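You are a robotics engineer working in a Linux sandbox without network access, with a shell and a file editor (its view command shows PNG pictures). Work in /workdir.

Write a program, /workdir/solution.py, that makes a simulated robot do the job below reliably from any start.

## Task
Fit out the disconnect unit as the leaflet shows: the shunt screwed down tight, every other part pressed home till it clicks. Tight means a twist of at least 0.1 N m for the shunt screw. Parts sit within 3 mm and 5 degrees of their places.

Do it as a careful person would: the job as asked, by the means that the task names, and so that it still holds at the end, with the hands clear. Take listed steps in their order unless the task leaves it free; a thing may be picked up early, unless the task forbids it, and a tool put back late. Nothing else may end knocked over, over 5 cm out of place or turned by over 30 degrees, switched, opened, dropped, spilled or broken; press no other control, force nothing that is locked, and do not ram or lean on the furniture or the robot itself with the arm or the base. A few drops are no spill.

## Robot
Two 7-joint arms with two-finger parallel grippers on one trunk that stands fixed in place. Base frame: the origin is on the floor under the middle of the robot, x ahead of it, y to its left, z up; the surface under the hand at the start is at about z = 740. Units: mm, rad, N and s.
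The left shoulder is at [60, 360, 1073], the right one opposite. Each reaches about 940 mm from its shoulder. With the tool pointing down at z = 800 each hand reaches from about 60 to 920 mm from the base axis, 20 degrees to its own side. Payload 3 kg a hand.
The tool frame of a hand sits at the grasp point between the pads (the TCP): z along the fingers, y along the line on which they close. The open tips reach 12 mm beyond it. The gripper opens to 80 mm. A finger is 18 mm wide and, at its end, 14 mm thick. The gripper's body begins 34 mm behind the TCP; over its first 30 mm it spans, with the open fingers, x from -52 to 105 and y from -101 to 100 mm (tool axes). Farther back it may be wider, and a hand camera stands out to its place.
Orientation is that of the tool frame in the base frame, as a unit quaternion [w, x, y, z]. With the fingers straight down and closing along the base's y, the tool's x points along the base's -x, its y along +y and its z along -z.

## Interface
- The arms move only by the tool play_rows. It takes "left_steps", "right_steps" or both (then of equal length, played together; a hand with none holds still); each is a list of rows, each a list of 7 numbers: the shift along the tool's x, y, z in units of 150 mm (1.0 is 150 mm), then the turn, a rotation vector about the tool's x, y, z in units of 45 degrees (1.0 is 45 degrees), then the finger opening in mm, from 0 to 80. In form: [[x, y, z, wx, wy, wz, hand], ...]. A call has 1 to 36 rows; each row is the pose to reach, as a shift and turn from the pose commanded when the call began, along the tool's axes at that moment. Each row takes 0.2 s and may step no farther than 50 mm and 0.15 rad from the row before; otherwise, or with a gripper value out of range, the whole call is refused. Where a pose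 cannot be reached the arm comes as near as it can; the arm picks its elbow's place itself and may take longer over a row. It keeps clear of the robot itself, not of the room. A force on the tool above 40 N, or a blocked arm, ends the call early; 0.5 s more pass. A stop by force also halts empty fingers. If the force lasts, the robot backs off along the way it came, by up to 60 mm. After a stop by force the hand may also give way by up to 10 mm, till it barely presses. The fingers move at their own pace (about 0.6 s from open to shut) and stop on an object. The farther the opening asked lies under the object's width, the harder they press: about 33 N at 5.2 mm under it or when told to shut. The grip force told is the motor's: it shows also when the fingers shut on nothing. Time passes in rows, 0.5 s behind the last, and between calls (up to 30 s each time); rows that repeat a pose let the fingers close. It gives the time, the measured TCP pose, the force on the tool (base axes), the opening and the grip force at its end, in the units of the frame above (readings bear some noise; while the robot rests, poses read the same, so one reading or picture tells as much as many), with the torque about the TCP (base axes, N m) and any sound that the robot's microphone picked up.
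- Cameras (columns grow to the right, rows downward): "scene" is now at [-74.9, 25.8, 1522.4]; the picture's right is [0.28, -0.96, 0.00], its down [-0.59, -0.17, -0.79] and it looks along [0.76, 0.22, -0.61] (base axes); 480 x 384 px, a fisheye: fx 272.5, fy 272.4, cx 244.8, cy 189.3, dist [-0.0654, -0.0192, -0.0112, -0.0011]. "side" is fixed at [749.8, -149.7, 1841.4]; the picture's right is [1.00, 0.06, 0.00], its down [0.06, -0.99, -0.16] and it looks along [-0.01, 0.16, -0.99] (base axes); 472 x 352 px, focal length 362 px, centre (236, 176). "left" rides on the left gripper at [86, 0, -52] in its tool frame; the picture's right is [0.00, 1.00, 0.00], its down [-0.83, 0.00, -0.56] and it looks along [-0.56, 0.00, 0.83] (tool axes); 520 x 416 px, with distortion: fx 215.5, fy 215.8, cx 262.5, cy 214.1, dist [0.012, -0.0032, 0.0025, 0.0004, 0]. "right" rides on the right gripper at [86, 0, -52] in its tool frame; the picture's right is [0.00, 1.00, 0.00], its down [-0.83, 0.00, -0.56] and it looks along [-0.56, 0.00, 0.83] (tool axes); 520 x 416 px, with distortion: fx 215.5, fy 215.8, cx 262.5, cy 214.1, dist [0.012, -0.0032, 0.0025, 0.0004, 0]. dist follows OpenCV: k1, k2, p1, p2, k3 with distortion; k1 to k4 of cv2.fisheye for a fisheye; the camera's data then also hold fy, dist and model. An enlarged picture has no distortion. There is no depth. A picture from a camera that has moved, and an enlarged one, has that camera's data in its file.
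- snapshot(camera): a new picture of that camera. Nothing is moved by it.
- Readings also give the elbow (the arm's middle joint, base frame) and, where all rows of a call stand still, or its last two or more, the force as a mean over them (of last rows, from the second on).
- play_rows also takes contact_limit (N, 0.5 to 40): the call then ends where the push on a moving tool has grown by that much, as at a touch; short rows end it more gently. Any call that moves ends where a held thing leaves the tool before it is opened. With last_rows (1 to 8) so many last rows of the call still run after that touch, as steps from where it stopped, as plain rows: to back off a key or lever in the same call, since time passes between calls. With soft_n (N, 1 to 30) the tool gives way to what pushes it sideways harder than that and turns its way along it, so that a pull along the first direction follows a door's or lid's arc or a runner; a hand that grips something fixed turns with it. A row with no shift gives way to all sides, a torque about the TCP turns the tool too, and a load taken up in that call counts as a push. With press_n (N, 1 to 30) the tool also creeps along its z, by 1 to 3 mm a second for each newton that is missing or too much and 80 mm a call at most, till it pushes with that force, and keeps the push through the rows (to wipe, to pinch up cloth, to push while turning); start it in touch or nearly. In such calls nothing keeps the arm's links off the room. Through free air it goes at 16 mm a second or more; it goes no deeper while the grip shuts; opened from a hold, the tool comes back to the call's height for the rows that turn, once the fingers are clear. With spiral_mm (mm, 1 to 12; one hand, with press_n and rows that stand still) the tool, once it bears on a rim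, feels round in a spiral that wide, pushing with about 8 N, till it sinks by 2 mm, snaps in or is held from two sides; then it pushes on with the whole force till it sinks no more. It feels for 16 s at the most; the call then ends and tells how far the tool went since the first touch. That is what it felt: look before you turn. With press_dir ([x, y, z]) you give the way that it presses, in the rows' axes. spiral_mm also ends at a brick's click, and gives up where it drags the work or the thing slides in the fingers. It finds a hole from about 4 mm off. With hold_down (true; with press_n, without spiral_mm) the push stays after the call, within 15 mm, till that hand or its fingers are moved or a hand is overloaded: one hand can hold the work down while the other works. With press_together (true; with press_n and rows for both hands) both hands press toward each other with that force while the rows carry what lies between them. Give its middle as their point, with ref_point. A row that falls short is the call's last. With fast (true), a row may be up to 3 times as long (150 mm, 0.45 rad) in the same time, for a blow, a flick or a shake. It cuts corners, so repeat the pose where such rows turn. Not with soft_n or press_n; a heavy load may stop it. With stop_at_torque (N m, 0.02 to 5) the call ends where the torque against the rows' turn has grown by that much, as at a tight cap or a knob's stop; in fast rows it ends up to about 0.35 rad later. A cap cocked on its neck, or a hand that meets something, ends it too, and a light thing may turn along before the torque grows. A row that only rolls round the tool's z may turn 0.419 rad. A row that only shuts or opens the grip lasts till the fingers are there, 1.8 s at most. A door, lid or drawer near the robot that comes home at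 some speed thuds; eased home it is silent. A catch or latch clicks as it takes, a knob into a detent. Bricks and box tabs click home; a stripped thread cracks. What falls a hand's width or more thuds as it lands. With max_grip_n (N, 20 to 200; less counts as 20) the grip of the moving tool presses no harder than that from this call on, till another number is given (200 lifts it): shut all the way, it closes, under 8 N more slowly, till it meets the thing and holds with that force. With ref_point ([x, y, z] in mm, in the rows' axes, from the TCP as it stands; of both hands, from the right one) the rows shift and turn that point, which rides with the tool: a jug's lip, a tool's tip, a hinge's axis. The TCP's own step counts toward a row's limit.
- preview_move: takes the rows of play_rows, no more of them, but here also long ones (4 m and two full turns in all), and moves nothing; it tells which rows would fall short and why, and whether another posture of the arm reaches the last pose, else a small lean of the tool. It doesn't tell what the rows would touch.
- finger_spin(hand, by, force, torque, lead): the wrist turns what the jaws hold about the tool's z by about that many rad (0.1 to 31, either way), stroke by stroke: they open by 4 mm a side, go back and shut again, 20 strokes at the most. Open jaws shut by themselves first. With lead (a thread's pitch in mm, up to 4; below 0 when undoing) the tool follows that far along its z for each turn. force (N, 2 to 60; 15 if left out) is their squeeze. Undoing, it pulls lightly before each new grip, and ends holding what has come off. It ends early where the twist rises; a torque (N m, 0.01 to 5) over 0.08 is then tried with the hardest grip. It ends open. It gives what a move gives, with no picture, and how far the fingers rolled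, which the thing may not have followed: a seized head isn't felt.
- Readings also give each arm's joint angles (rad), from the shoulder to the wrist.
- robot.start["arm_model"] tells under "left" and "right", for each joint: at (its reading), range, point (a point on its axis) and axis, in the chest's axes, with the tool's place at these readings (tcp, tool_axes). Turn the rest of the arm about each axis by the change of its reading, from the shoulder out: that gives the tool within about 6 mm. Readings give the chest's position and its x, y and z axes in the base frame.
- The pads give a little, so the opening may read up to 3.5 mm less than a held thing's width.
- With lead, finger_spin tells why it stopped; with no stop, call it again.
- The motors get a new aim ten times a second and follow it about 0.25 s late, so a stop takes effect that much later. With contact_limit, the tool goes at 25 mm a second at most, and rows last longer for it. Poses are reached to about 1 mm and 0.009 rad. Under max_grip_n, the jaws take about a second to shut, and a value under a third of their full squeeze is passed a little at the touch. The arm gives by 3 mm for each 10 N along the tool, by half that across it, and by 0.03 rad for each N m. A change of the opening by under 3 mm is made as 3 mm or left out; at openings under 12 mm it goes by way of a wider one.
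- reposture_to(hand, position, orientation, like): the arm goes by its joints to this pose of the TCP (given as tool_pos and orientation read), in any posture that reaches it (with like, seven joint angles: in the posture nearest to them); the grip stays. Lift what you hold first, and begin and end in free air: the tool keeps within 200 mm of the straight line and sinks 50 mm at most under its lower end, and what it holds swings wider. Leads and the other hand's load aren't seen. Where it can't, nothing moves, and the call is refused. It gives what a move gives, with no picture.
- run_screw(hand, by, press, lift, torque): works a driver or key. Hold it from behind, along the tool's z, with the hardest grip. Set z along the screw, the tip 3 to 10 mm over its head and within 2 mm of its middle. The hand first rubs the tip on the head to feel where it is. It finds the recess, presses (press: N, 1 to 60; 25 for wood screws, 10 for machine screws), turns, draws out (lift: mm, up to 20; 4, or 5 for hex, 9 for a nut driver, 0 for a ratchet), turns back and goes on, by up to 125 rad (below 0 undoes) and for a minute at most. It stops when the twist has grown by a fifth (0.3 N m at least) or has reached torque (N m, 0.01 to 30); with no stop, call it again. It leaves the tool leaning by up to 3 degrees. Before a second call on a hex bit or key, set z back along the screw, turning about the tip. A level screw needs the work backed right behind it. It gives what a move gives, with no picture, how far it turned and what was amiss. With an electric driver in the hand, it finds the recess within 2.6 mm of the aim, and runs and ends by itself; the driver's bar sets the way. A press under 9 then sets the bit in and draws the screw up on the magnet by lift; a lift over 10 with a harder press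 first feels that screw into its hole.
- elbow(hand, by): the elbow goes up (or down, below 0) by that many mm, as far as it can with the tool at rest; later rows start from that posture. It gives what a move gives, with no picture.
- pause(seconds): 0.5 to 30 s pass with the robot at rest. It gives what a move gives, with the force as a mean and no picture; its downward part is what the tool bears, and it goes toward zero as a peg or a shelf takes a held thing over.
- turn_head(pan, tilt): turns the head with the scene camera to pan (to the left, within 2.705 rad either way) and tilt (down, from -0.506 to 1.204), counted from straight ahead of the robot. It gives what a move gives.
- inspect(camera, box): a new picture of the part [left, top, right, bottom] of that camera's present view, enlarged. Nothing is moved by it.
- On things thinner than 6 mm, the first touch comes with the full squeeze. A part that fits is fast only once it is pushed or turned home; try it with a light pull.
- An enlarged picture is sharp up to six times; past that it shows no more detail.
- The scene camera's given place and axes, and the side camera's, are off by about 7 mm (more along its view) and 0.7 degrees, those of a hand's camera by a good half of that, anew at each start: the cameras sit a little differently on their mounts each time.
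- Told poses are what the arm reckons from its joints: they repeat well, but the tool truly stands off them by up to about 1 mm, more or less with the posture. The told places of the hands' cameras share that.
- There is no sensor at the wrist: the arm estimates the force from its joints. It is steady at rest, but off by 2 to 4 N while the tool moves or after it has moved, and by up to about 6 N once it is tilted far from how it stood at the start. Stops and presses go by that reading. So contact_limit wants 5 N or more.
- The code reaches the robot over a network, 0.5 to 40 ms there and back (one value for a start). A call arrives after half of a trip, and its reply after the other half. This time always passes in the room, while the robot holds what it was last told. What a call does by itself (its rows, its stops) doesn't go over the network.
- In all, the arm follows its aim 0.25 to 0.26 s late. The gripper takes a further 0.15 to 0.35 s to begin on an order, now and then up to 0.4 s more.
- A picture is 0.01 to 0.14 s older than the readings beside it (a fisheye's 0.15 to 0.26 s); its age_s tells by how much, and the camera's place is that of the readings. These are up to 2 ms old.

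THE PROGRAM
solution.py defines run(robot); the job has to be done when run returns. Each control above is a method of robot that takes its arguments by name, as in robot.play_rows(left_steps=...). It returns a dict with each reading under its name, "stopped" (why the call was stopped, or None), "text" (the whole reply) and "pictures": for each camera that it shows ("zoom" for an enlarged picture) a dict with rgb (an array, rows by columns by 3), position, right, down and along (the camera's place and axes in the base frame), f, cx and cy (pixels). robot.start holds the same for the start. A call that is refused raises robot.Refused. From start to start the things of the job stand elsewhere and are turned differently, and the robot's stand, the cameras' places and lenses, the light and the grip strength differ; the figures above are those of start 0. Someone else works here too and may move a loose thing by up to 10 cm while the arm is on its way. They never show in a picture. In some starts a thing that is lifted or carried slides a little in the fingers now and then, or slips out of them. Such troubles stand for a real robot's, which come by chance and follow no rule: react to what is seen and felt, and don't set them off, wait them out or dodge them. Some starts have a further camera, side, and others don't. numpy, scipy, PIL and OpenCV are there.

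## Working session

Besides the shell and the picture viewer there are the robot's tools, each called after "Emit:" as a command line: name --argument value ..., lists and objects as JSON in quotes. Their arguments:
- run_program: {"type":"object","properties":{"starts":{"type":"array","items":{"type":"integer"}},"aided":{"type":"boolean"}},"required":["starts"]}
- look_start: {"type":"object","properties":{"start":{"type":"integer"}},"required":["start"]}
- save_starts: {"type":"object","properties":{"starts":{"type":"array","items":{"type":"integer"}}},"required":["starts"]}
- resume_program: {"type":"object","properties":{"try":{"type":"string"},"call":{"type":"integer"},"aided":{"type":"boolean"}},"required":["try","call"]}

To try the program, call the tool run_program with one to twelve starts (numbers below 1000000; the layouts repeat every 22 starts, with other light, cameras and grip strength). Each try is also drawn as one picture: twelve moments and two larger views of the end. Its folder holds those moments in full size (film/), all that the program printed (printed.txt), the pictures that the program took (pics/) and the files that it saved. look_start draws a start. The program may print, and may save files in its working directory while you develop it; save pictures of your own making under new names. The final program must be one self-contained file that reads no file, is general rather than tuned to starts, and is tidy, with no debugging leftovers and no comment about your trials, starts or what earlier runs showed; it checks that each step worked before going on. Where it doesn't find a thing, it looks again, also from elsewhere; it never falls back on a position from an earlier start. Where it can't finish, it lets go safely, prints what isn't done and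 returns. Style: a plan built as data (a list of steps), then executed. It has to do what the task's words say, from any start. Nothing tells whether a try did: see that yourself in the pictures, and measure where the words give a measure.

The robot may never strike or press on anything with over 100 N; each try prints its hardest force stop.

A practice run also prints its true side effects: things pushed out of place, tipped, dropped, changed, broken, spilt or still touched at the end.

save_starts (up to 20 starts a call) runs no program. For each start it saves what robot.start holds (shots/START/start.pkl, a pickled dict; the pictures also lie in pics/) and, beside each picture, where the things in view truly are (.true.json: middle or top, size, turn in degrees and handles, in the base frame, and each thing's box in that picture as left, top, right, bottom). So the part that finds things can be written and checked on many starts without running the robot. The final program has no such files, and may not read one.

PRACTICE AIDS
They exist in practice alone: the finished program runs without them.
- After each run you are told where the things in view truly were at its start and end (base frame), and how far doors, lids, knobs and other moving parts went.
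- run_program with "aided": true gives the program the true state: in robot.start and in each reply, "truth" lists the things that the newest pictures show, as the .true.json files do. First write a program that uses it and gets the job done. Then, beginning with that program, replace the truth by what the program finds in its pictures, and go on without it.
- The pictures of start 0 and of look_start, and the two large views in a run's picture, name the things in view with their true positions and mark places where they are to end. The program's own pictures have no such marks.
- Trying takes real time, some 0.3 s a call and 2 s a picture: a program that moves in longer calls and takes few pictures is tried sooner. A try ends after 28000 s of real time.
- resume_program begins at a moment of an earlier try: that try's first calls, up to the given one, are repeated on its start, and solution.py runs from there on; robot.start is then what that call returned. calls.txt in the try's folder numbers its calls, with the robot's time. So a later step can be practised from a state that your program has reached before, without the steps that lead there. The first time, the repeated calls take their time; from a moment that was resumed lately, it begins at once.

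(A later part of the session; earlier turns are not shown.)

```bash
cd /workdir && cat src/0_head.py src/1_things.py src/3a_arm.py
```

```text
"""Fits out the disconnect unit as its leaflet shows.

Things are found by fitting their outlines to the hand cameras' pictures. The job is the list PLAN at the end.
Units: mm, degrees, N. A pose is a 4 x 4 matrix.
"""
import contextlib
import copy
import functools
import itertools
import re
from collections import namedtuple
from dataclasses import dataclass

import cv2
import numpy as np
from numpy.linalg import inv, norm
from scipy.optimize import least_squares
from scipy.spatial import ConvexHull
from scipy.spatial.transform import Rotation


class Trouble(Exception):
    """A step cannot be finished."""


# ---------------------------------------------------------------- poses

def shift(x=0.0, y=0.0, z=0.0):
    pose = np.eye(4)
    pose[:3, 3] = x, y, z
    return pose


def turn(x=0.0, y=0.0, z=0.0):
    """The turn by this rotation vector."""
    pose = np.eye(4)
    pose[:3, :3] = cv2.Rodrigues(np.radians([x, y, z], dtype=float))[0]
    return pose


def offset(six):
    return shift(*six[:3]) @ turn(*six[3:6])


def difference(a, b):
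    """The shift and turn that lead from pose a to pose b, in the axes of a."""
    step = inv(a) @ b
    return np.r_[step[:3, 3], Rotation.from_matrix(step[:3, :3]).as_rotvec(degrees=True)]


def carry(pose, points):
    return np.asarray(points, float) @ pose[:3, :3].T + pose[:3, 3]


def raised(pose, by):
    return shift(z=by) @ pose


def distance(a, b):
    return norm(a[:3, 3] - b[:3, 3])


def heading(pose):
    """How far the pose's y axis is turned about the vertical."""
    return np.degrees(np.arctan2(-pose[0, 1], pose[1, 1]))


def upright(pose):
    return pose[2, 2] > 0.9


def wrap(angle, middle=0.0):
    return (angle - middle + 180) % 360 - 180 + middle


def pointing(yaw, tilt):
    """Fingers down, turned by yaw, then tilted about their closing line so that the camera rises."""
    return turn(z=yaw) @ turn(y=180 + tilt)


# ---------------------------------------------------------------- what the things look like

BENCH_TOP = 740.0
# How a colour differs from its surroundings, in red, green and blue. Metal may differ in any way.
TINTS = {"dark": (-1, -1, -1), "white": (1, 1, 1), "orange": (1, -0.2, -0.8), "red": (1, -1, 0), "blue": (-1, 0, 1),
         "yellow": (0.5, 0.5, -1), "copper": (1, -0.8, -0.2), "brown": (1, -1, -0.3), "window": (-1, 0.2, 0.8),
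         "metal": (0, 0, 0)}
# The least and greatest hue (degrees) and saturation that a colour may show.
HUES = {"orange": (8, 44, 0.5, 1), "red": (-25, 12, 0.45, 1), "blue": (195, 245, 0.4, 1),
        "yellow": (28, 68, 0.35, 1), "copper": (2, 42, 0.3, 1), "brown": (2, 50, 0.25, 1),
        "white": (-60, 300, 0, 0.25)}

# A convex piece of a thing. One with no colour only hides other pieces and is in the hand's way.
Solid = namedtuple("Solid", "colour corners round", defaults=[False])


def ring(width, depth, radius):
    if not radius:
        return np.array([[width, depth], [-width, depth], [-width, -depth], [width, -depth]]) / 2
    angles = (np.arange(4)[:, None] + np.linspace(0, 1, 5)).ravel() * np.pi / 2
    signs = np.repeat([[1, 1], [-1, 1], [-1, -1], [1, -1]], 5, axis=0)
    return signs * (np.array([width, depth]) / 2 - 0.999 * radius) + 0.999 * radius * np.c_[np.cos(angles), np.sin(angles)]


def block(colour, x, y, width, depth, low, high, radius=0.0, bevel=0.0):
    """An upright block; radius rounds its upright edges, bevel those of its top."""
    layers = [(low, 0.0), (high - bevel, 0.0), (high - 0.29 * bevel, 0.29 * bevel), (high, bevel)]
    rings = [(ring(width - 2 * less, depth - 2 * less, radius - less) + (x, y), z) for z, less in dict.fromkeys(layers)]
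    return Solid(colour, np.vstack([np.c_[points, np.full(len(points), z)] for points, z in rings]))


def mark(colour, x, y, width, depth, z, radius=0.0):
    return block(colour, x, y, width, depth, z, z, radius)


def roll(colour, start, end, diameter, bevel=0.0):
    """A cylinder along x; bevel rounds the rim at its end."""
    corners = block(colour, 0, 0, diameter, diameter, 0, abs(end - start), diameter / 2, bevel).corners[:, [2, 0, 1]]
    return Solid(colour, corners * [np.sign(end - start), 1, 1] + [start, 0, 0], True)


def lathed(colour, *profile):
    """An upright round solid, from pairs of height and diameter."""
    return Solid(colour, np.vstack([block(colour, 0, 0, width, width, z, z, width / 2).corners for z, width in profile]))


RELAY_BLADES = [(0, 8, 6.3, 0.8), (0, -8, 0.8, 6.3), (8, 0, 0.8, 6.3), (-8, 0, 0.8, 6.3)]


def relay_socket(colour, x, y):
    return [block(colour, x, y, 31.2, 31.2, 36, 48, 2.5)] + [
        mark("dark", x + a, y + b, max(width + 0.4, 1.7), max(depth + 0.4, 1.7), 48) for a, b, width, depth in RELAY_BLADES]


def blade_socket(colour, x, y):
    return [block(colour, x, y, 13.3, 34.2, 36, 47, 2)] + [mark("dark", x, y + b, 1.7, 8.5, 47) for b in (-7.3, 7.3)]


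# Where the jaws may take a thing: the hand's yaw, the width between the jaws, and the middle of the pads.
Grip = namedtuple("Grip", "yaw width point")


def grips(height, along_x=None, along_y=None, x=0.0):
    """The grips that close along a thing's x and y, given its widths there; the narrower one comes first."""
    both = [Grip(yaw, width, (x, 0, height)) for yaw, width in ((90, along_x), (0, along_y)) if width]
    return tuple(sorted(both, key=lambda grip: grip.width))


@dataclass
class Kind:
    """A kind of thing. Its frame has z up, with the origin under its middle, on the face that it rests on."""
    solids: list
    colour: str             # a colour that it shows ...
    spot: tuple             # ... in line with this point
    rest: float = 0.0       # height of the origin over the bench, where it is laid out
    symmetry: int = 180     # the least turn about z after which it looks the same
    foot: float = 0.0       # how far its pins reach under the origin
    sunk: float = 14.0      # how far it has to rise to come clear of what it is laid out on
    skirt: float = 0.0      # how far it comes down round what it covers
    grips: tuple = ()       # where it is taken from above, the better ones first
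    pinches: tuple = ()     # where it can be taken from any side, when it has fallen over or changes hands
    side: str = "right"     # the hand that takes it
    rolls: tuple = (0,)     # turns about its x after which it looks the same
    rests: tuple = ()       # its poses on the unit at which it can be put aside
    steady: bool = False    # whether it stands on the bare bench
    wobble: float = 0.4     # how far it may lean toward one pad
    shiny: bool = False     # whether only its hue tells it from what is around it
    clear: bool = False     # whether it can be seen through
    bulky: bool = False     # whether it fills the view of the hand that holds it
    stand: tuple = ()       # the solids of what it is laid out on
    base: str = ""          # the thing that it stands in, and by which it is found

    def likenesses(self):
        """The turns after which it looks the same."""
        return [turn(z=angle) @ turn(x=roll) for angle in range(0, 360, max(self.symmetry, 15)) for roll in self.rolls]

    def near_likenesses(self):
        """The quarter turns about the middle of its body after which that fills about the same room."""
        corners = np.vstack([solid.corners for solid in self.solids if solid.colour not in (None, "metal")])
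        middle, size = shift(*(corners.max(0) + corners.min(0)) / 2), np.ptp(corners, axis=0)
        turns = (turn(*vector) for vector in Rotation.create_group("O").as_rotvec(degrees=True))
        return [middle @ alike @ inv(middle) for alike in turns if np.allclose(abs(alike[:3, :3]) @ size, size, rtol=0.2)]

    def angle(self, a, b):
        """The angle between two of its poses, as far as it shows."""
        return min(norm(difference(a, b @ alike)[3:]) for alike in self.likenesses())

    def levelled(self, pose):
        """The same pose; a cylinder, which shows no roll, is taken to have its z up."""
        return pose @ turn(x=np.degrees(np.arctan2(-pose[2, 1], pose[2, 2]))) if self.solids[0].round else pose

    def radius(self):
        """How far it reaches from its spot."""
        return max(norm(solid.corners - self.spot, axis=1).max() for solid in self.solids if solid.colour)

    def laid_out(self):
        """The height of the surface on which it is laid out, and its pose on that."""
        above = -boxes_of(self.stand)[:, 1, 2].min() if self.stand else 0
        return BENCH_TOP + self.rest - above, shift(z=above)

    def tumbles(self):
        """Its poses on a surface at height zero: on each face, edge and corner that it may come to rest on."""
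        corners = np.vstack([solid.corners for solid in self.solids])
        attitudes = [turn(x=tip) @ turn(z=spin) for tip in (range(0, 181, 45) if self.pinches else (0,))
                     for spin in (range(0, self.symmetry, 45) if tip % 180 else (0,))]
        return [raised(attitude, -carry(attitude, corners)[:, 2].min()) for attitude in attitudes]


TRAY = (block(None, 0, 0, 70, 56, -18, 0),)


def relay(colour):
    solids = [block(colour, 0, 0, 27.6, 27.6, 2.8, 24.6, 1.8, 1.4), mark("dark", 0, -10.5, 15.8, 2.9, 24.6),
              block("dark", 0, 0, 28, 28, 0, 2.8, 1)] + [block("metal", *blade, -11, 0) for blade in RELAY_BLADES]
    return Kind(solids, colour, (0, 0, 17), rest=18, symmetry=360, foot=11, grips=grips(16, 28, 28),
                pinches=grips(4, 28, 28), side="left", stand=TRAY)


def blade_fuse(colour):
    solids = [block(colour, 0, 0, 9.2, 29.4, 16.2, 18.6, 0.7), block(colour, 0, 0, 8.4, 27, 0, 16.2, 1)]
    solids += [mark("white", 0, y, 1.4, 3.6, 18.6) for y in (10.2, -10.2)]
    solids += [block("metal", 0, y, 0.8, 8, -10, 0) for y in (7.3, -7.3)]
    return Kind(solids, colour, (0, 0, 13), rest=18, foot=10, grips=grips(13, 9, 29),
                pinches=grips(2, 8, 27) + grips(-2, along_y=27), side="left", stand=TRAY)


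KINDS = {
    "unit": Kind(
        relay_socket("orange", -88, 30) + relay_socket("white", -42, 30)
        + blade_socket("red", -92, -28) + blade_socket("blue", -62, -28)
        + [mark("white", 25, 37, 56, 17, 45.4, 2), block(None, 25, 37, 56, 17, 36, 45.3)]
        + [mark("dark", 25 + a, 37, 3.2, 3.2, 45.4, 1.6) for a in (-17, 17)]
        + [block("white", 5, -37, 80.2, 26.2, 36, 51.3, 2), block("orange", 84, 0, 32.1, 54.1, 36, 75.3, 3),
           block("white", 10, 0, 62, 21.8, 36, 40.6, 1), block(None, 0, 0, 226, 116, 6, 36),
           block(None, 0, 0, 276, 140, 0, 6), block(None, 0, 0, 268, 24, 6, 32)]
        + [block(None, 10 + a, 0, 16, 22, 40.6, 57) for a in (-23, 23)],
        "blue", (-62, -28, 47), symmetry=360),
    "shunt": Kind(
        [block("copper", 0, 0, 71.9, 17.9, 0, 6.6, 0.5), block("dark", 0, 0, 18, 17.6, 6.6, 18.4)]
        + [block("copper", a, 0, 4, 17.9, 6.6, 18.6, 0.3) for a in (-11, 11)],
        "copper", (18, 0, 6.6), grips=grips(17, along_x=26) + grips(15, along_y=18)
        + tuple(Grip(yaw, 32, (0, 0, 18)) for yaw in (55, 125, 40, 140, 70, 110, 25, 155)),
        pinches=grips(3, along_y=18) + grips(17, along_x=26) + grips(3, along_x=72), steady=True),
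    "screw": Kind(
        [lathed("yellow", (0, 10.7), (2.9, 10.7), (3.8, 9.6), (4.2, 7.4)), lathed("yellow", (0, 5.9), (-10.7, 5.9), (-12, 3.4))],
        "yellow", (0, 0, 3), rest=26, symmetry=1, foot=12, grips=grips(4.5, along_y=11), pinches=grips(-14, along_y=6),
        wobble=3, shiny=True, stand=(block(None, 0, 0, 60, 60, -26, -8),)),
    "cartridge fuse": Kind(
        [roll("dark", -3.7, 3.7, 13.5)] + [roll("white", 3.7 * way, 14.9 * way, 13.4) for way in (1, -1)]
        + [roll("metal", 14.9 * way, 25.5 * way, 14, 1.1) for way in (1, -1)],
        "white", (9, 0, 7), rest=31, foot=7, grips=grips(3, along_y=14), rolls=(0, -8, 8, -16, 16), steady=True,
        stand=(block(None, 0, 0, 80, 56, -31, -13), block(None, -18, 0, 7, 26, -13, -1), block(None, 18, 0, 7, 26, -13, -1))),
    "resistor": Kind(
        [block("yellow", 0, 0, 50, 14.4, 0.3, 14.3, 1, 1)] + [block("metal", a, 0, 2.5, 2.5, -8, 0.3, 1.25) for a in (-17, 17)],
        "yellow", (0, 0, 10), rest=18, foot=8, grips=grips(11, along_x=50) + grips(11, along_y=14),
        pinches=grips(5, 50, 14), side="left", rests=(shift(-63, -28, 46.7),), stand=TRAY),
    "white relay": relay("white"),
    "orange relay": relay("orange"),
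    "blue fuse": blade_fuse("blue"),
    "red fuse": blade_fuse("red"),
    "cover": Kind(
        [block("dark", -4.3, 0, 55.2, 13.6, 48.6, 70, 3, 3), mark("orange", 84, 0, 40.6, 62.6, 48.5, 2),
         mark("window", 84, 0, 25.4, 47.4, 48.3, 1), mark("yellow", -70.4, -48, 60.2, 12.2, 48.8),
         block(None, 0, 0, 230, 120, 0, 48)],
        "yellow", (-70, -48, 49), symmetry=360, grips=grips(62, 56, 14, x=-4.3)
        + tuple(Grip(yaw, 57, (-4.3, 0, 62)) for yaw in (78, 102, 66, 114)), side="left", skirt=46, steady=True, clear=True, bulky=True),
    "service plug": Kind(
        [block("orange", 0, 0, 34, 56, 0, 10.7, 4, 1.3), block("orange", 0, 0, 13, 46.2, 10.7, 30.2, 3, 3),
         block("dark", 0, 0, 21.8, 43.8, -21.3, -0.8, 1.6)],
        "orange", (0, 0, 22), rest=26.8, foot=23, sunk=25, grips=grips(23, 13, 46), pinches=grips(-14, 22, 44),
        stand=(block(None, 0, 0, 60, 56, -27, -9),)),
    "driver": Kind(
        [block("orange", 0, 0, 42, 42, 116.9, 219.5, 6.7, 6), mark("dark", 0, 0, 9.9, 2.2, 219.5),
         mark("dark", 0, 0, 2.2, 9.9, 219.5), block(None, 0, 0, 32, 32, 88, 116.7), block(None, 0, 0, 10, 74, 97, 107),
         block(None, 0, 0, 6.4, 6.4, 0, 88)],
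        "orange", (0, 0, 170), rest=6, symmetry=360, sunk=66, base="block", bulky=True,
        grips=grips(203, along_x=42) + tuple(Grip(yaw, 54, (0, 0, 203)) for yaw in (76, 104, 62, 118)),
        pinches=grips(130, along_y=42) + grips(150, along_x=42) + grips(195, 42, 42)),
    "block": Kind(
        [block("brown", 0, 0, 105, 70, 0, 70), mark("dark", 0, 0, 9, 9, 70, 4.5)], "brown", (25, 0, 70)),
}


def kind_of(name):
    return KINDS[name.rstrip(" 12")]


def hand_boxes(opening):
    """Five steps of each finger, then the body, its knob, the wrist and the camera, as opposite corners in the tool frame."""
    finger = np.array([[[-9, 0, -6], [9, 14.4, 10.5]], [[-9, 8, -10], [9, 16.4, -6]], [[-9.5, 10, -15], [9.5, 19, -10]],
                       [[-10, 12, -21], [10, 22.5, -15]], [[-11, 14, -34], [11, 29, -21]]])
    finger[:, :, 1] += opening / 2
    return np.vstack([finger, np.sort(finger * [1, -1, 1], axis=1),
                      [[[-26, -102, -48], [26, 102, -34]], [[-32, -102, -100], [32, 102, -48]],
                       [[-52, -15, -68], [-26, 15, -34]], [[-60, -60, -270], [60, 60, -100]],
                       [[26, -16, -80], [105, 16, -34]]]])


def finger_solids(opening):
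    """The pads and their backings, as the hand's camera sees them."""
    pad = block("dark", 0, 4.55, 18, 8.9, -5.15, 9.3).corners
    backing = block("white", 9, 11.55, 0, 5, -6.1, 9.45).corners
    return [Solid(colour, (corners + [0, opening / 2, 0]) * [1, sign, 1])
            for sign in (1, -1) for colour, corners in (("dark", pad), ("white", backing))]


def boxes_of(solids, axes=np.eye(3)):
    """How far each solid reaches along the axes, either way."""
    return np.array([[along.min(0), along.max(0)] for along in (solid.corners @ axes.T for solid in solids)])


# ---------------------------------------------------------------- moving

FINGER_END = np.array([9, 14.4, 10.5])      # a corner of the shut fingers' tips
SHUT = 1.0              # jaws that are less open than this are empty
PAD_DEPTH = 2.0         # from the tool point to the middle of the pads
LONGEST_STRETCH = 704   # from shoulder to wrist, a little short of a straight arm
EASY_POSTURE = [-0.1, 0.4, 0.0, 1.6, 0.0, 1.1, -1.7]    # the joints' angles at an arm's resting place
SPREAD = 0.2            # how far the tool strays outward for each mm that the arm gives under a downward press


def surface_points(boxes, spacing):
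    points = []
    for low, high in boxes:
        grid = np.stack(np.meshgrid(*[np.linspace(a, b, int((b - a) / spacing) + 2) for a, b in zip(low, high)]), -1)
        points.append(grid[((grid == low) | (grid == high)).any(-1)])
    return np.vstack(points)


@functools.cache
def hand_points(opening):
    """Points on the fingers and on the rest of the hand, in the tool frame."""
    boxes = hand_boxes(opening)
    return surface_points(boxes[:10], 5), surface_points(boxes[10:], 12)


def box_gap(points, boxes):
    """The least gap between the points and the boxes, up to 40 mm; below zero where a point is inside one."""
    near = points[((points < boxes[:, 1].max(0) + 40) & (points > boxes[:, 0].min(0) - 40)).all(1), None]
    outside = np.maximum(near - boxes[:, 1], boxes[:, 0] - near)
    return (norm(np.maximum(outside, 0), axis=2) + np.minimum(outside.max(2), 0)).min(initial=40.0)


def clearance(points, columns):
    """The least gap between the points and things given as (pose, boxes). There is no room under upright ones."""
    return min(box_gap(carry(inv(pose), points), boxes - [[0, 0, 1000 * upright(pose)], [0, 0, 0]]) for pose, boxes in columns)


def ground(places, columns):
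    """How high the things, given as (pose, boxes), reach at each of the places (n x 2)."""
    sky, floor = np.array([0, 0, 1e7]), np.c_[places, np.zeros(len(places))]
    entries = [ray_entries(carry(inv(pose), sky), carry(inv(pose), floor), boxes).min(1) for pose, boxes in columns]
    return sky[2] * (1 - np.min(entries + [np.ones(len(places))], axis=0))


class Arm:
    """One arm with its gripper and camera."""

    def __init__(self, robot, side):
        self.robot, self.side, self.sign = robot, side, 1 if side == "left" else -1
        self.read(robot.start)
        self.aim, self.jaws = self.pose, 80.0
        self.lens = robot.start["pictures"][side]
        self.told_mount = self.mount = inv(self.pose) @ camera_pose(self.lens)
        self.shoulder = (np.array(robot.start["chest position"])
                         + np.array(robot.start["arm_model"][side]["point"][0]) @ np.array(robot.start["chest axes"]))
        self.held = None    # the name of what the jaws hold ...
        self.hold = None    # ... and its pose in the tool frame
        self.clicked = False    # whether a click has been heard, and no pop since

    def read(self, reply):
        w, x, y, z = reply[self.side + "_orientation"]
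        self.pose = shift(*reply[self.side + "_tool_pos"])
        self.pose[:3, :3] = Rotation.from_quat([x, y, z, w]).as_matrix()
        self.force, self.opening = np.array(reply[self.side + "_wrist_force"]), reply[self.side + "_opening"]
        self.joints, self.reply = np.array(reply[self.side + "_joint angles"]), reply
        return reply

    def yaw(self, pose):
        """The heading of a pose, counted within the range that the wrist can turn through."""
        return wrap(heading(pose), -70 * self.sign)

    def slack(self, pose):
        """How far a pose lies inside what the arm can reach: in mm of stretch, or half degrees of the wrist's turn or bend."""
        flange, fingers = carry(pose, [0, 0, -207]) - self.shoulder, pose[:3, 2]
        along = flange @ fingers
        stretch = np.hypot(along, np.sqrt(flange @ flange - along ** 2) - 88)
        twist = self.sign * (np.degrees(np.arctan2(flange[1], flange[0])) - self.yaw(pose))
        outward = flange[:2] / norm(flange[:2])
        bend = np.degrees(np.arctan2(flange[2], flange[:2] @ outward) - np.arctan2(fingers[2], fingers[:2] @ outward))
        spare_bend = bend - 96 + 0.14 * stretch if fingers[2] < -0.5 else np.inf
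        return min(LONGEST_STRETCH - stretch, 2 * (204 - twist), 2 * (twist + 110), 2 * spare_bend)

    def wound(self):
        """Whether the shoulder has swung round toward the end of its range."""
        return abs(self.joints[[0, 2]]).max() > 1.5

    def between(self, start, goal, step):
        """Evenly spaced poses up to the goal, at most step mm and 7.5 degrees apart."""
        yaws = self.yaw(start), self.yaw(goal)
        first = turn(z=-yaws[0]) @ shift(*-start[:3, 3]) @ start
        lean = difference(first, turn(z=-yaws[1]) @ shift(*-goal[:3, 3]) @ goal)[3:]
        count = int(max(distance(start, goal) / step, (abs(yaws[1] - yaws[0]) + norm(lean)) / 7.5)) + 1
        return [shift(*(start[:3, 3] + part * (goal - start)[:3, 3])) @ turn(z=yaws[0] + part * (yaws[1] - yaws[0]))
                @ first @ turn(*lean * part) for part in np.arange(1, count + 1) / count]

    def through(self, goals, step):
        """Evenly spaced poses along straight lines from one goal to the next."""
        return [pose for start, goal in zip([self.aim, *goals], goals) for pose in self.between(start, goal, step)]

    def row(self, pose):
        return [*map(float, difference(self.aim, pose) / [150, 150, 150, 45, 45, 45]), float(self.jaws)]

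    def reaches(self, goals):
        """Whether the robot expects to get through the goals without falling short."""
        poses = self.through(goals, 30)
        rows = [self.row(pose) for pose in poses[::-1][::len(poses) // 36 + 1][::-1]]
        text = self.robot.preview_move(**{self.side + "_steps": rows})["text"]
        log("preview", self.side, six(goals[-1]), text[:300])  # DEV
        return "every row is in reach" in text

    def play(self, poses, **options):
        """Plays the poses as rows. Returns whether it got through them without a stop."""
        while poses:
            rows = list(itertools.takewhile(lambda row: 45 * norm(row[3:6]) < 160, map(self.row, poses[:36])))
            self.read(self.robot.play_rows(**{self.side + "_steps": rows}, **options))
            for sound in re.findall("snap|click|pop", str(self.reply.get("heard"))):
                self.clicked = sound != "pop"
            if self.reply["stopped"]:
                self.aim = self.pose
                return False
            self.aim, poses = poses[len(rows) - 1], poses[len(rows):]
            if "out of reach" in self.reply["text"] and distance(self.aim, self.pose) > 3:
                self.aim, poses = self.pose, []
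        return True

    def move(self, *goals, step=30.0):
        """Moves through free air, in straight lines."""
        if not self.play(self.through(goals, step)):
            raise Trouble(f"the {self.side} arm was stopped: {self.reply['stopped']}")
        for _ in range(2):
            miss = difference(self.pose, goals[-1])
            if norm(miss[:3]) < 1.6 and norm(miss[3:]) < 0.8:
                return
            self.aim = self.pose
            self.play(self.between(self.aim, goals[-1], step))
        if distance(self.pose, goals[-1]) > 3:
            self.aim = self.pose
            raise Trouble(f"the {self.side} arm fell short of its goal")

    def unwind(self, goal):
        """Goes to the goal by its joints, into the easy posture."""
        x, y, z, w = Rotation.from_matrix(goal[:3, :3]).as_quat().tolist()
        self.read(self.robot.reposture_to(hand=self.side, position=goal[:3, 3].tolist(), orientation=[w, x, y, z],
                                          like=EASY_POSTURE))
        self.aim = self.pose

    def settle(self, goal):
        """Moves to the goal and makes up for what the joints lag behind."""
        self.move(goal, step=12)
        for _ in range(3):
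            miss = carry(goal, self.hold[:3, 3]) - carry(self.pose, self.hold[:3, 3])
            if norm(miss[:2]) > 0.35:
                self.play([shift(*0.7 * miss[:2]) @ self.aim])

    def check_hold(self):
        if self.held and self.opening < SHUT:
            raise Trouble(f"the {self.held} is not between the jaws")

    def set_jaws(self, opening):
        self.jaws = float(np.clip(opening, 0, 80))
        self.play([self.aim] * 2)

    def feel_to(self, goal, force, step=4.0):
        """Moves slowly toward the goal till something is touched. Returns whether it got there."""
        return self.play(self.between(self.aim, goal, step), contact_limit=force)

    def press(self, force, seconds=1, way=(0, 0), **options):
        """Presses down for so long, then goes this way along the bench with the push kept.

        The arm spreads under the load, so the press leans toward the shoulder to come out straight.
        """
        inward = (self.shoulder - self.aim[:3, 3])[:2]
        down = np.r_[SPREAD * inward / norm(inward), -1] @ self.aim[:3, :3]
        poses = [self.aim] * int(5 * seconds) + self.between(self.aim, shift(*way) @ self.aim, 5)
        self.play(poses, press_n=force, press_dir=(down / norm(down)).tolist(), **options)
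        self.aim = self.pose

    def look(self, points=None, margin=8.0):
        """A picture enlarged on these points of the base frame, or the whole view."""
        size = np.array(self.lens["rgb"].shape[1::-1], float)
        low, high = np.zeros(2), size
        if points is not None:
            ahead = carry(inv(self.pose @ self.mount), np.reshape(points, (-1, 3)))
            depth = np.maximum(ahead[:, 2:], 20)
            pixels = self.lens["f"] * ahead[:, :2] / depth + (self.lens["cx"], self.lens["cy"])
            pad = self.lens["f"] * margin / depth + 3
            low, high = np.clip((pixels - pad).min(0), 0, size), np.clip((pixels + pad).max(0), 0, size)
            half = size * np.clip(((high - low) / size).max(), 1 / 6, 1) / 2
            middle = np.clip((low + high) / 2, half, size - half)
            low, high = middle - half, middle + half
        reply = self.robot.inspect(camera=self.side, box=[int(round(edge)) for edge in (*low, *high)])
        return Picture(reply["pictures"]["zoom"], self)

    def facing(self, point, away, yaw, tilt):
        """The tool's pose at which its camera looks at the point from so far away."""
        attitude = pointing(yaw, tilt)
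        return shift(*(np.array(point) - carry(attitude @ self.mount, [0, 0, away]))) @ attitude
```

```bash
cd /workdir && cat src/2_vision.py src/3b_grasps.py
```

```text
# ---------------------------------------------------------------- seeing

# Axes that box in a cylinder along x closely.
ROUND_AXES = np.array([[1, 0, 0]] + [[0, np.cos(angle), np.sin(angle)] for angle in np.arange(8) * np.pi / 8])
# Points on a thing's outline: in its frame, in the picture, their outward normals there, and their tints.
Outline = namedtuple("Outline", "points pixels normals tints")
# Solids to be fitted to a picture, and the (pose, boxes) of things that may hide them.
Sight = namedtuple("Sight", "picture solids screens")


class Picture:
    """An enlarged picture, with the tool's pose and the jaws' opening at the time."""

    def __init__(self, data, arm):
        self.image = cv2.GaussianBlur(data["rgb"].astype(np.float32), (0, 0), 0.8)
        self.focal, self.centre = data["f"], np.array([data["cx"], data["cy"]])
        self.tool, self.opening, self.arm = arm.pose, arm.opening, arm

    @property
    def camera(self):
        return self.tool @ self.arm.mount

    def hues(self):
        """The same picture with light and shade evened out."""
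        even = copy.copy(self)
        even.image = 150 * self.image / (self.image.max(2, keepdims=True) + 12)
        return even

    def pixels(self, points):
        """Where points of the camera's frame appear."""
        return self.focal * points[..., :2] / points[..., 2:] + self.centre

    def shows(self, pixels, margin=5):
        return ((pixels > margin) & (pixels < np.array(self.image.shape[1::-1]) - margin)).all(-1)

    def scale(self, point):
        """Pixels for each mm at a point of the base frame."""
        return self.focal / max(carry(inv(self.camera), point)[2], 30)

    def mask(self, colour):
        hue, saturation, value = cv2.split(cv2.cvtColor(self.image / 255, cv2.COLOR_RGB2HSV))
        hue = wrap(hue, 120)
        low, high, pale, deep = HUES[colour]
        bright = np.median(value) * (1.05 if colour == "white" else 0.35)
        return (hue >= low) & (hue <= high) & (saturation >= pale) & (saturation <= deep) & (value > min(bright, 0.85))


def camera_pose(data):
    pose = shift(*data["position"])
    pose[:3, :3] = Rotation.from_matrix(np.c_[data["right"], data["down"], data["along"]]).as_matrix()
    return pose


def ray_entries(eye, points, boxes):
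    """For each ray from the eye through a point, and each box: where it enters (1 is at the point), or infinity."""
    ways = points - eye
    ways = np.where(abs(ways) < 1e-9, 1e-9, ways)[:, None]
    a, b = (boxes[:, 0] - eye) / ways, (boxes[:, 1] - eye) / ways
    first, last = np.minimum(a, b).max(2), np.maximum(a, b).min(2)
    return np.where((first < last) & (last > 0), first, np.inf)


def outline(sight, view, spacing=5.0, margin=5):
    """The visible outline of the solids, to within margin of the picture's rim; view is their pose in the camera's frame."""
    picture, pieces = sight.picture, []
    for index, solid in enumerate(sight.solids):
        ahead = carry(view, solid.corners)
        if solid.colour is None or ahead[:, 2].min() < 5:
            continue
        flat = picture.pixels(ahead)
        start = cv2.convexHull(flat.astype(np.float32), returnPoints=False)[:, 0]
        end = np.roll(start, -1)
        sides = flat[end] - flat[start]
        lengths = norm(sides, axis=1) + 1e-9
        if lengths.sum() < 10 and not np.ptp(solid.corners[:, 2]):
            continue
        count = int(np.clip(lengths.sum() / spacing, 10, 400))
        along = (np.arange(count) + 0.5) / count * lengths.sum()
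        k = np.searchsorted(np.cumsum(lengths), along)
        left = ((np.cumsum(lengths)[k] - along) / lengths[k])[:, None]
        pieces.append(np.c_[solid.corners[start[k]] * left + solid.corners[end[k]] * (1 - left),
                            sides[k, ::-1] * [1, -1] / lengths[k, None],
                            np.tile(TINTS[solid.colour] / (norm(TINTS[solid.colour]) + 1e-9), (count, 1)), np.full(count, index)])
    table = np.vstack(pieces + [np.zeros((0, 9))])
    table = table[picture.shows(picture.pixels(carry(view, table[:, :3])), margin)]
    ahead, normals, owner = carry(view, table[:, :3]), table[:, 3:5], table[:, 8].astype(int)
    axes = ROUND_AXES if any(solid.round for solid in sight.solids) else np.eye(3)
    boxes = boxes_of(sight.solids, axes)
    bulky = (boxes[:, 1] - boxes[:, 0]).min(1) > 0
    colours = np.array([str(solid.colour) for solid in sight.solids])
    others = bulky & (owner[:, None] != np.arange(len(boxes)))
    hidden, back = np.zeros(len(table), bool), inv(view)
    for aside in (-2.0, 2.5):
        beside = ahead + np.c_[normals * aside * ahead[:, 2:] / picture.focal, np.zeros(len(table))]
        entries = np.where(others, ray_entries(axes @ back[:3, 3], carry(back, beside) @ axes.T, boxes), np.inf)
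        first = entries.min(1)
        alike = bulky[owner] & (colours[owner] == colours[entries.argmin(1)]) & np.isfinite(first)
        hidden |= (first < 1 - 1.2 / ahead[:, 2]) | (aside > 0) & alike
        for pose, screen in sight.screens:
            into = inv(pose) @ picture.camera
            hidden |= (ray_entries(into[:3, 3], carry(into, beside), screen) < 1).any(1)
    return Outline(table[~hidden, :3], picture.pixels(ahead[~hidden]), normals[~hidden], table[~hidden, 5:8])


def find_edges(sight, line, reach):
    """The edge of the right tint within reach (pixels) of each point of an outline, and how distinct it is (0 to 1)."""
    steps = np.arange(-reach - 1, reach + 1.01, 0.5)
    profile = 0.0
    for aside in (-1.2, 0.0, 1.2):
        at = (line.pixels + aside * line.normals[:, ::-1] * [1, -1])[:, None] + steps[:, None] * line.normals[:, None]
        profile = profile + cv2.remap(sight.picture.image, at.astype(np.float32), None, cv2.INTER_LINEAR,
                                      borderMode=cv2.BORDER_REPLICATE) / 3
    slope = profile[:, :-2] - profile[:, 2:]
    slope = np.where(line.tints.any(1, keepdims=True), (slope * line.tints[:, None]).sum(2), norm(slope, axis=2))
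    before, here, after = slope[:, :-2], slope[:, 1:-1], slope[:, 2:]
    merit = np.where((here >= before) & (here >= after), here * np.exp(-0.5 * (steps[2:-2] / reach) ** 2), -1.0)
    best = np.arange(len(merit)), merit.argmax(1)
    bend = np.minimum(before[best] - 2 * here[best] + after[best], -1e-6)
    found = steps[2:-2][best[1]] + 0.25 * np.clip((before[best] - after[best]) / bend, -2, 2)
    return line.pixels + found[:, None] * line.normals, np.clip((here[best] - 2) / 5, 0, 1) * (merit[best] > 0)


def fit(sights, views, spread, reaches=(3, 2, 1.2, 0.7, 0.5), start=None):
    """Adjusts some numbers, expected within spread of zero, till the outlines lie on the pictures' edges.

    views(numbers) gives each sight's pose in its camera's frame. Edges are sought within each of the reaches (mm) in turn.
    Returns the numbers and the share of the outlines that was seen.
    """
    spread = np.maximum(spread, 1e-4)
    numbers, share = np.zeros(len(spread)) if start is None else np.array(start, float), 0.0
    for reach in reaches:
        seen = []
        for index, (sight, view) in enumerate(zip(sights, views(numbers))):
            line = outline(sight, view)
            if len(line.points):
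                scale = sight.picture.focal / np.median(carry(view, line.points)[:, 2])
                seen.append((index, line, scale, *find_edges(sight, line, max(2.0, reach * scale))))
        if sum(len(line.points) for _, line, *_ in seen) < 10:
            return numbers, 0.0

        def misses(values):
            poses = views(values)
            return np.concatenate([((sights[k].picture.pixels(carry(poses[k], line.points)) - edges) * line.normals).sum(1)
                                   / scale for k, line, scale, edges, _ in seen])

        distinct = np.concatenate([weights for *_, weights in seen])
        grain = np.concatenate([np.full(len(weights), 1 / scale) for _, _, scale, _, weights in seen])
        miss = misses(numbers)
        slopes = np.array([misses(numbers + 0.01 * unit) - miss for unit in np.eye(len(numbers))]).T / 0.01
        change = np.zeros(len(numbers))
        for _ in range(6):
            weight = distinct / (1 + ((miss + slopes @ change) / np.maximum(0.3 * reach, 0.5 * grain)) ** 2) / (0.3 + grain) ** 2
            change = np.linalg.solve(slopes.T @ (slopes * weight[:, None]) + np.diag(spread ** -2.0),
                                     -slopes.T @ (weight * miss) - numbers / spread ** 2)
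        numbers = numbers + change
        share = np.mean(distinct * (abs(miss + slopes @ change) < 0.3 + 0.7 * grain))
    return numbers, share


def fit_pose(sights, guess, spread, reaches=(3, 2, 1.2, 0.7, 0.5), about=None):
    """The pose near the guess that suits the pictures best; spread is in the axes of about, or else of the guess."""
    about = guess if about is None else about
    backs, rest = [inv(sight.picture.camera) @ about for sight in sights], inv(about) @ guess
    numbers, share = fit(sights, lambda six: [back @ offset(six) @ rest for back in backs], spread, reaches)
    return about @ offset(numbers) @ rest, share


def share_across(sight, pose, ways):
    """The share of the outline that is seen at this pose among those parts that a shift would move; the least for the ways."""
    picture, back = sight.picture, inv(sight.picture.camera)
    line = outline(sight, back @ pose)
    if len(line.points) < 10:
        return 0.0
    scale = picture.focal / np.median(carry(back @ pose, line.points)[:, 2])
    edges, distinct = find_edges(sight, line, max(2.0, 0.5 * scale))
    seen = distinct * (norm(edges - line.pixels, axis=1) < 0.3 * scale + 0.7)
    moves = (picture.pixels(carry(back @ shift(*way) @ pose, line.points)) - line.pixels for way in ways)
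    return min(np.average(seen, weights=(move * line.normals).sum(1) ** 2 + 1e-9) for move in moves)


class Contrast:
    """Tells how well an outline, moved about in a picture, meets edges there within about blur pixels."""

    def __init__(self, picture, blur):
        smooth = cv2.GaussianBlur(picture.image, (0, 0), blur)
        level = smooth.max(2, keepdims=True) + 30
        self.slopes = np.stack([np.gradient(smooth, axis=axis) * blur / level for axis in (1, 0)], 2)
        self.picture = picture

    def rate(self, line, moves):
        """A rate for each move; a move is one shift in pixels for all points of the outline, or one for each."""
        every = np.flatnonzero(line.tints.any(1))[::1 + len(line.points) // 150]
        if len(every) < 8:
            return np.zeros(len(moves))
        at = line.pixels[every] + (moves[:, None] if moves.ndim == 2 else moves[:, every])
        inside = self.picture.shows(at, 1)
        at = np.rint(at * inside[..., None]).astype(int)
        wanted = -line.normals[every, :, None] * line.tints[every, None, :]
        return (np.tanh(np.einsum("mpac,pac->mp", self.slopes[at[..., 1], at[..., 0]], wanted) / 0.06) * inside).mean(1)


def align(sight, guess, radius):
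    """The guess, shifted across the line of sight by up to radius (mm) to where its outline meets most edges."""
    picture = sight.picture
    view = inv(picture.camera) @ guess
    line = outline(sight, view, 3)
    if len(line.points) < 8:
        return guess
    scale = picture.focal / np.median(carry(view, line.points)[:, 2])
    grid = np.mgrid[-12:13, -12:13].reshape(2, -1).T * radius / 12
    rates = Contrast(picture, max(1.0, scale * radius / 10)).rate(line, grid * scale)
    best = grid[(rates * (1 - 0.15 * (norm(grid, axis=1) / radius) ** 2)).argmax()]
    return shift(*picture.camera[:3, :2] @ best) @ guess


def slides(sight, guess, pads):
    """Likely poses of a thing that may have slid and turned between the pads."""
    picture, back = sight.picture, inv(sight.picture.camera)
    contrast = Contrast(picture, max(1.0, 0.7 * picture.scale(pads[:3, 3])))
    shifts = np.mgrid[-12:13, 0:1, -8:17].reshape(3, -1).T @ pads[:3, :3].T
    for pitch in range(-36, 37, 6):
        pose = pads @ turn(y=pitch) @ inv(pads) @ guess
        line = outline(sight, back @ pose, 6)
        rates = contrast.rate(line, picture.pixels(carry(back, carry(pose, line.points) + shifts[:, None])) - line.pixels)
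        yield shift(*shifts[(rates - norm(shifts, axis=1) / 150).argmax()]) @ pose


def search(picture, kind, lies, allowed, keep=8):
    """The likeliest poses of a thing in a picture, best first.

    lies are pairs of the height of a surface and the thing's pose on it, but for its place and heading.
    allowed(places, height) tells at which places (n x 2) there is such a surface.
    """
    camera, contrast, found = picture.camera, None, []
    back, eye, in_tool = inv(camera), camera[:3, 3], inv(picture.tool)
    rows, columns = np.nonzero(picture.mask(kind.colour))
    rays = np.c_[(np.c_[columns, rows] - picture.centre) / picture.focal, np.ones(len(rows))] @ camera[:3, :3].T
    behind_hand = ray_entries(carry(in_tool, eye), carry(in_tool, eye + rays), hand_boxes(picture.opening)[:-1])
    rays = rays[(rays[:, 2] < -0.3) & np.isinf(behind_hand).all(1)]
    corners = np.vstack([solid.corners for solid in kind.solids if solid.colour])
    for height, lie in lies:
        level, span = height + carry(lie, kind.spot)[2], norm(np.ptp(carry(lie, corners)[:, :2], axis=0))
        seeds = np.unique(np.rint((eye + rays * (level - eye[2]) / rays[:, 2:])[:, :2] / 2) @ (1, 1j))
        seeds = 2 * np.c_[seeds.real, seeds.imag]
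        seeds = seeds[allowed(seeds, height)]
        tiles = np.unique(seeds // 50 @ (1, 1j), return_inverse=True)[1]
        surface = (shift(z=height - 1), np.array([[[0, -2000, -100], [2000, 2000, 0]]]))
        for tile in np.flatnonzero(np.bincount(tiles) > 3):
            places = np.c_[seeds[tiles == tile], np.full((tiles == tile).sum(), level)]
            middle = places.mean(0)
            contrast = contrast or Contrast(picture, max(1.0, 1.3 * picture.scale(middle)))
            moves = picture.pixels(carry(back, places)) - picture.pixels(carry(back, middle))
            for yaw in np.arange(0, kind.symmetry if abs(lie[2, 2]) > 0.99 else 360, min(10, np.degrees(7 / span))):
                about_spot = turn(z=yaw) @ shift(*-carry(lie, kind.spot)) @ lie
                line = outline(Sight(picture, kind.solids, [surface]), back @ shift(*middle) @ about_spot, 3, -999)
                rates = contrast.rate(line, moves)
                found.append((rates.max(), shift(*places[rates.argmax()]) @ about_spot))
    best = []
    for rate, pose in sorted(found, key=lambda entry: -entry[0]):
        if len(best) < keep and rate > 0.2 and all(distance(pose, other) > 8 or kind.angle(pose, other) > 25 for other in best):
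            best.append(pose)
    return best


# ---------------------------------------------------------------- grasps

TAKE_GAP, LEAVE_GAP = 9.0, 4.0      # how much wider than a thing the jaws are when they come and go
# A way to hold a thing: its pose in the tool frame, its width between the jaws, and how awkward it is.
Grasp = namedtuple("Grasp", "hold width cost")


def hold_at(grip, flip, tilt, higher=0.0, back=0.0):
    return inv(shift(*grip.point) @ shift(z=higher) @ pointing(grip.yaw + flip, tilt) @ shift(z=-PAD_DEPTH - back))


def flips(kind):
    return (0, 180) if kind.symmetry > 180 else (0,)


def by_cost(grasps):
    return sorted((grasp for grasp in grasps if grasp.cost < np.inf), key=lambda grasp: grasp.cost)


@functools.cache
def grasps_of(name):
    """The ways to hold a thing from above, the easiest first."""
    kind = kind_of(name)
    return by_cost(Grasp(hold_at(grip, flip, tilt, higher), grip.width, min(2 * rank, 5) + abs(tilt) / 9 + higher / 2)
                   for rank, grip in enumerate(kind.grips) for flip in flips(kind)
                   for tilt in range(-75, 76, 3) for higher in (0, 2, 4))


@functools.cache
def pinches_of(name):
    """The ways to hold a thing from the side or from below, the easiest first."""
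    kind, boxes = kind_of(name), boxes_of(kind_of(name).solids)

    def rated(grip, flip, tilt, back):
        hold = hold_at(grip, flip, tilt, back=back)
        fingers, body = (box_gap(carry(inv(hold), points), boxes) for points in hand_points(grip.width + TAKE_GAP))
        pad = [(x, grip.width / 2 - 1.5, z) for x in (-5, 0, 5) for z in (0, 3, 6)]
        cost = abs(abs(tilt) - 90) / 20 + back / 2 + max(0, 16 - body) / 4
        return Grasp(hold, grip.width, cost if fingers > 1 and body > 6 and box_gap(carry(inv(hold), pad), boxes) < 0 else np.inf)

    ways = itertools.product(kind.pinches, flips(kind), range(-180, 180, 10), (0, 2, 4, 5, 6, 7, 8, 10, 13, 16))
    return by_cost(itertools.starmap(rated, ways))


def skin(name):
    """Points all over a thing."""
    points = []
    for solid in kind_of(name).solids:
        if np.ptp(solid.corners, axis=0).all():
            boxed, faces = surface_points(boxes_of([solid]), kind_of(name).radius() / 14), ConvexHull(solid.corners).equations
            points += [solid.corners, boxed[(boxed @ faces[:, :3].T + faces[:, 3]).max(1) < 0.2]]
    return np.vstack(points)


def rough_pinches(name, pose):
    """The ways to pinch a thing from above as it lies, across whatever part of it comes between the pads."""
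    points = carry(pose, skin(name))
    middle = points.mean(0)
    for yaw, tilt, aside in itertools.product(range(0, 360, 15), (0, 15, -15, 35), (0, 5, -5, 10, -10, 18, -18)):
        axes = shift(*middle) @ pointing(yaw, tilt) @ shift(x=aside)
        strip = carry(inv(axes), points)
        strip = strip[abs(strip[:, 0]) < FINGER_END[0]]
        for depth in (5, 7, 9.5, 12, 16) if len(strip) else ():
            tips = strip[:, 2].min() + depth
            reached, gripped = strip[strip[:, 2] < tips], strip[strip[:, 2] < tips - 2]
            low, high = reached[:, 1].min(), reached[:, 1].max()
            one, other = gripped[gripped[:, 1] < low + 0.6, ::2], gripped[gripped[:, 1] > high - 0.6, ::2]
            if 4 < high - low < 68 and len(one) and len(other):
                skew = norm(np.max([one.min(0) - other.max(0), other.min(0) - one.max(0), (0, 0)], axis=0)) / (high - low)
                tool = axes @ shift(0, (low + high) / 2, tips - FINGER_END[2])
                if skew < 0.45:
                    yield Grasp(inv(tool) @ pose, high - low, abs(aside) / 5 + abs(tilt) / 20 + 20 / depth + 10 * skew)


def choose(name, grasps, *surcharges):
    """The cheapest of the grasps once the surcharges are added, or None. The first surcharge also picks the thing's likeness."""
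    best, least, turns = None, np.inf, kind_of(name).likenesses()
    for grasp in itertools.takewhile(lambda grasp: grasp.cost < least, grasps):
        twins = [grasp._replace(hold=grasp.hold @ inv(alike)) for alike in turns]
        more, twin = min(((surcharges[0](twin), twin) for twin in twins), key=lambda pair: pair[0])
        cost = grasp.cost + more
        for surcharge in surcharges[1:]:
            cost += surcharge(twin) if cost < least else 0
        if cost < least:
            best, least = twin._replace(cost=cost), cost
    return best


def cost_of(grasp):
    return grasp.cost if grasp else np.inf


def crowding(first, second):
    """How tight it is for two hands to hold a thing by these grasps, and for each to come and go; infinite if they can't."""
    cost = 0.0
    for back, (fixed, moving) in itertools.product((0, 20, 50), ((first, second), (second, first))):
        into, boxes = fixed.hold @ inv(moving.hold) @ shift(z=-back), hand_boxes(fixed.width)
        for points, least in zip(hand_points(moving.width + TAKE_GAP), (2.5, 6)):
            gap = box_gap(carry(into, points), boxes)
            if gap < least:
                return np.inf
            cost = max(cost, least + 3 - gap)
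    return cost
```

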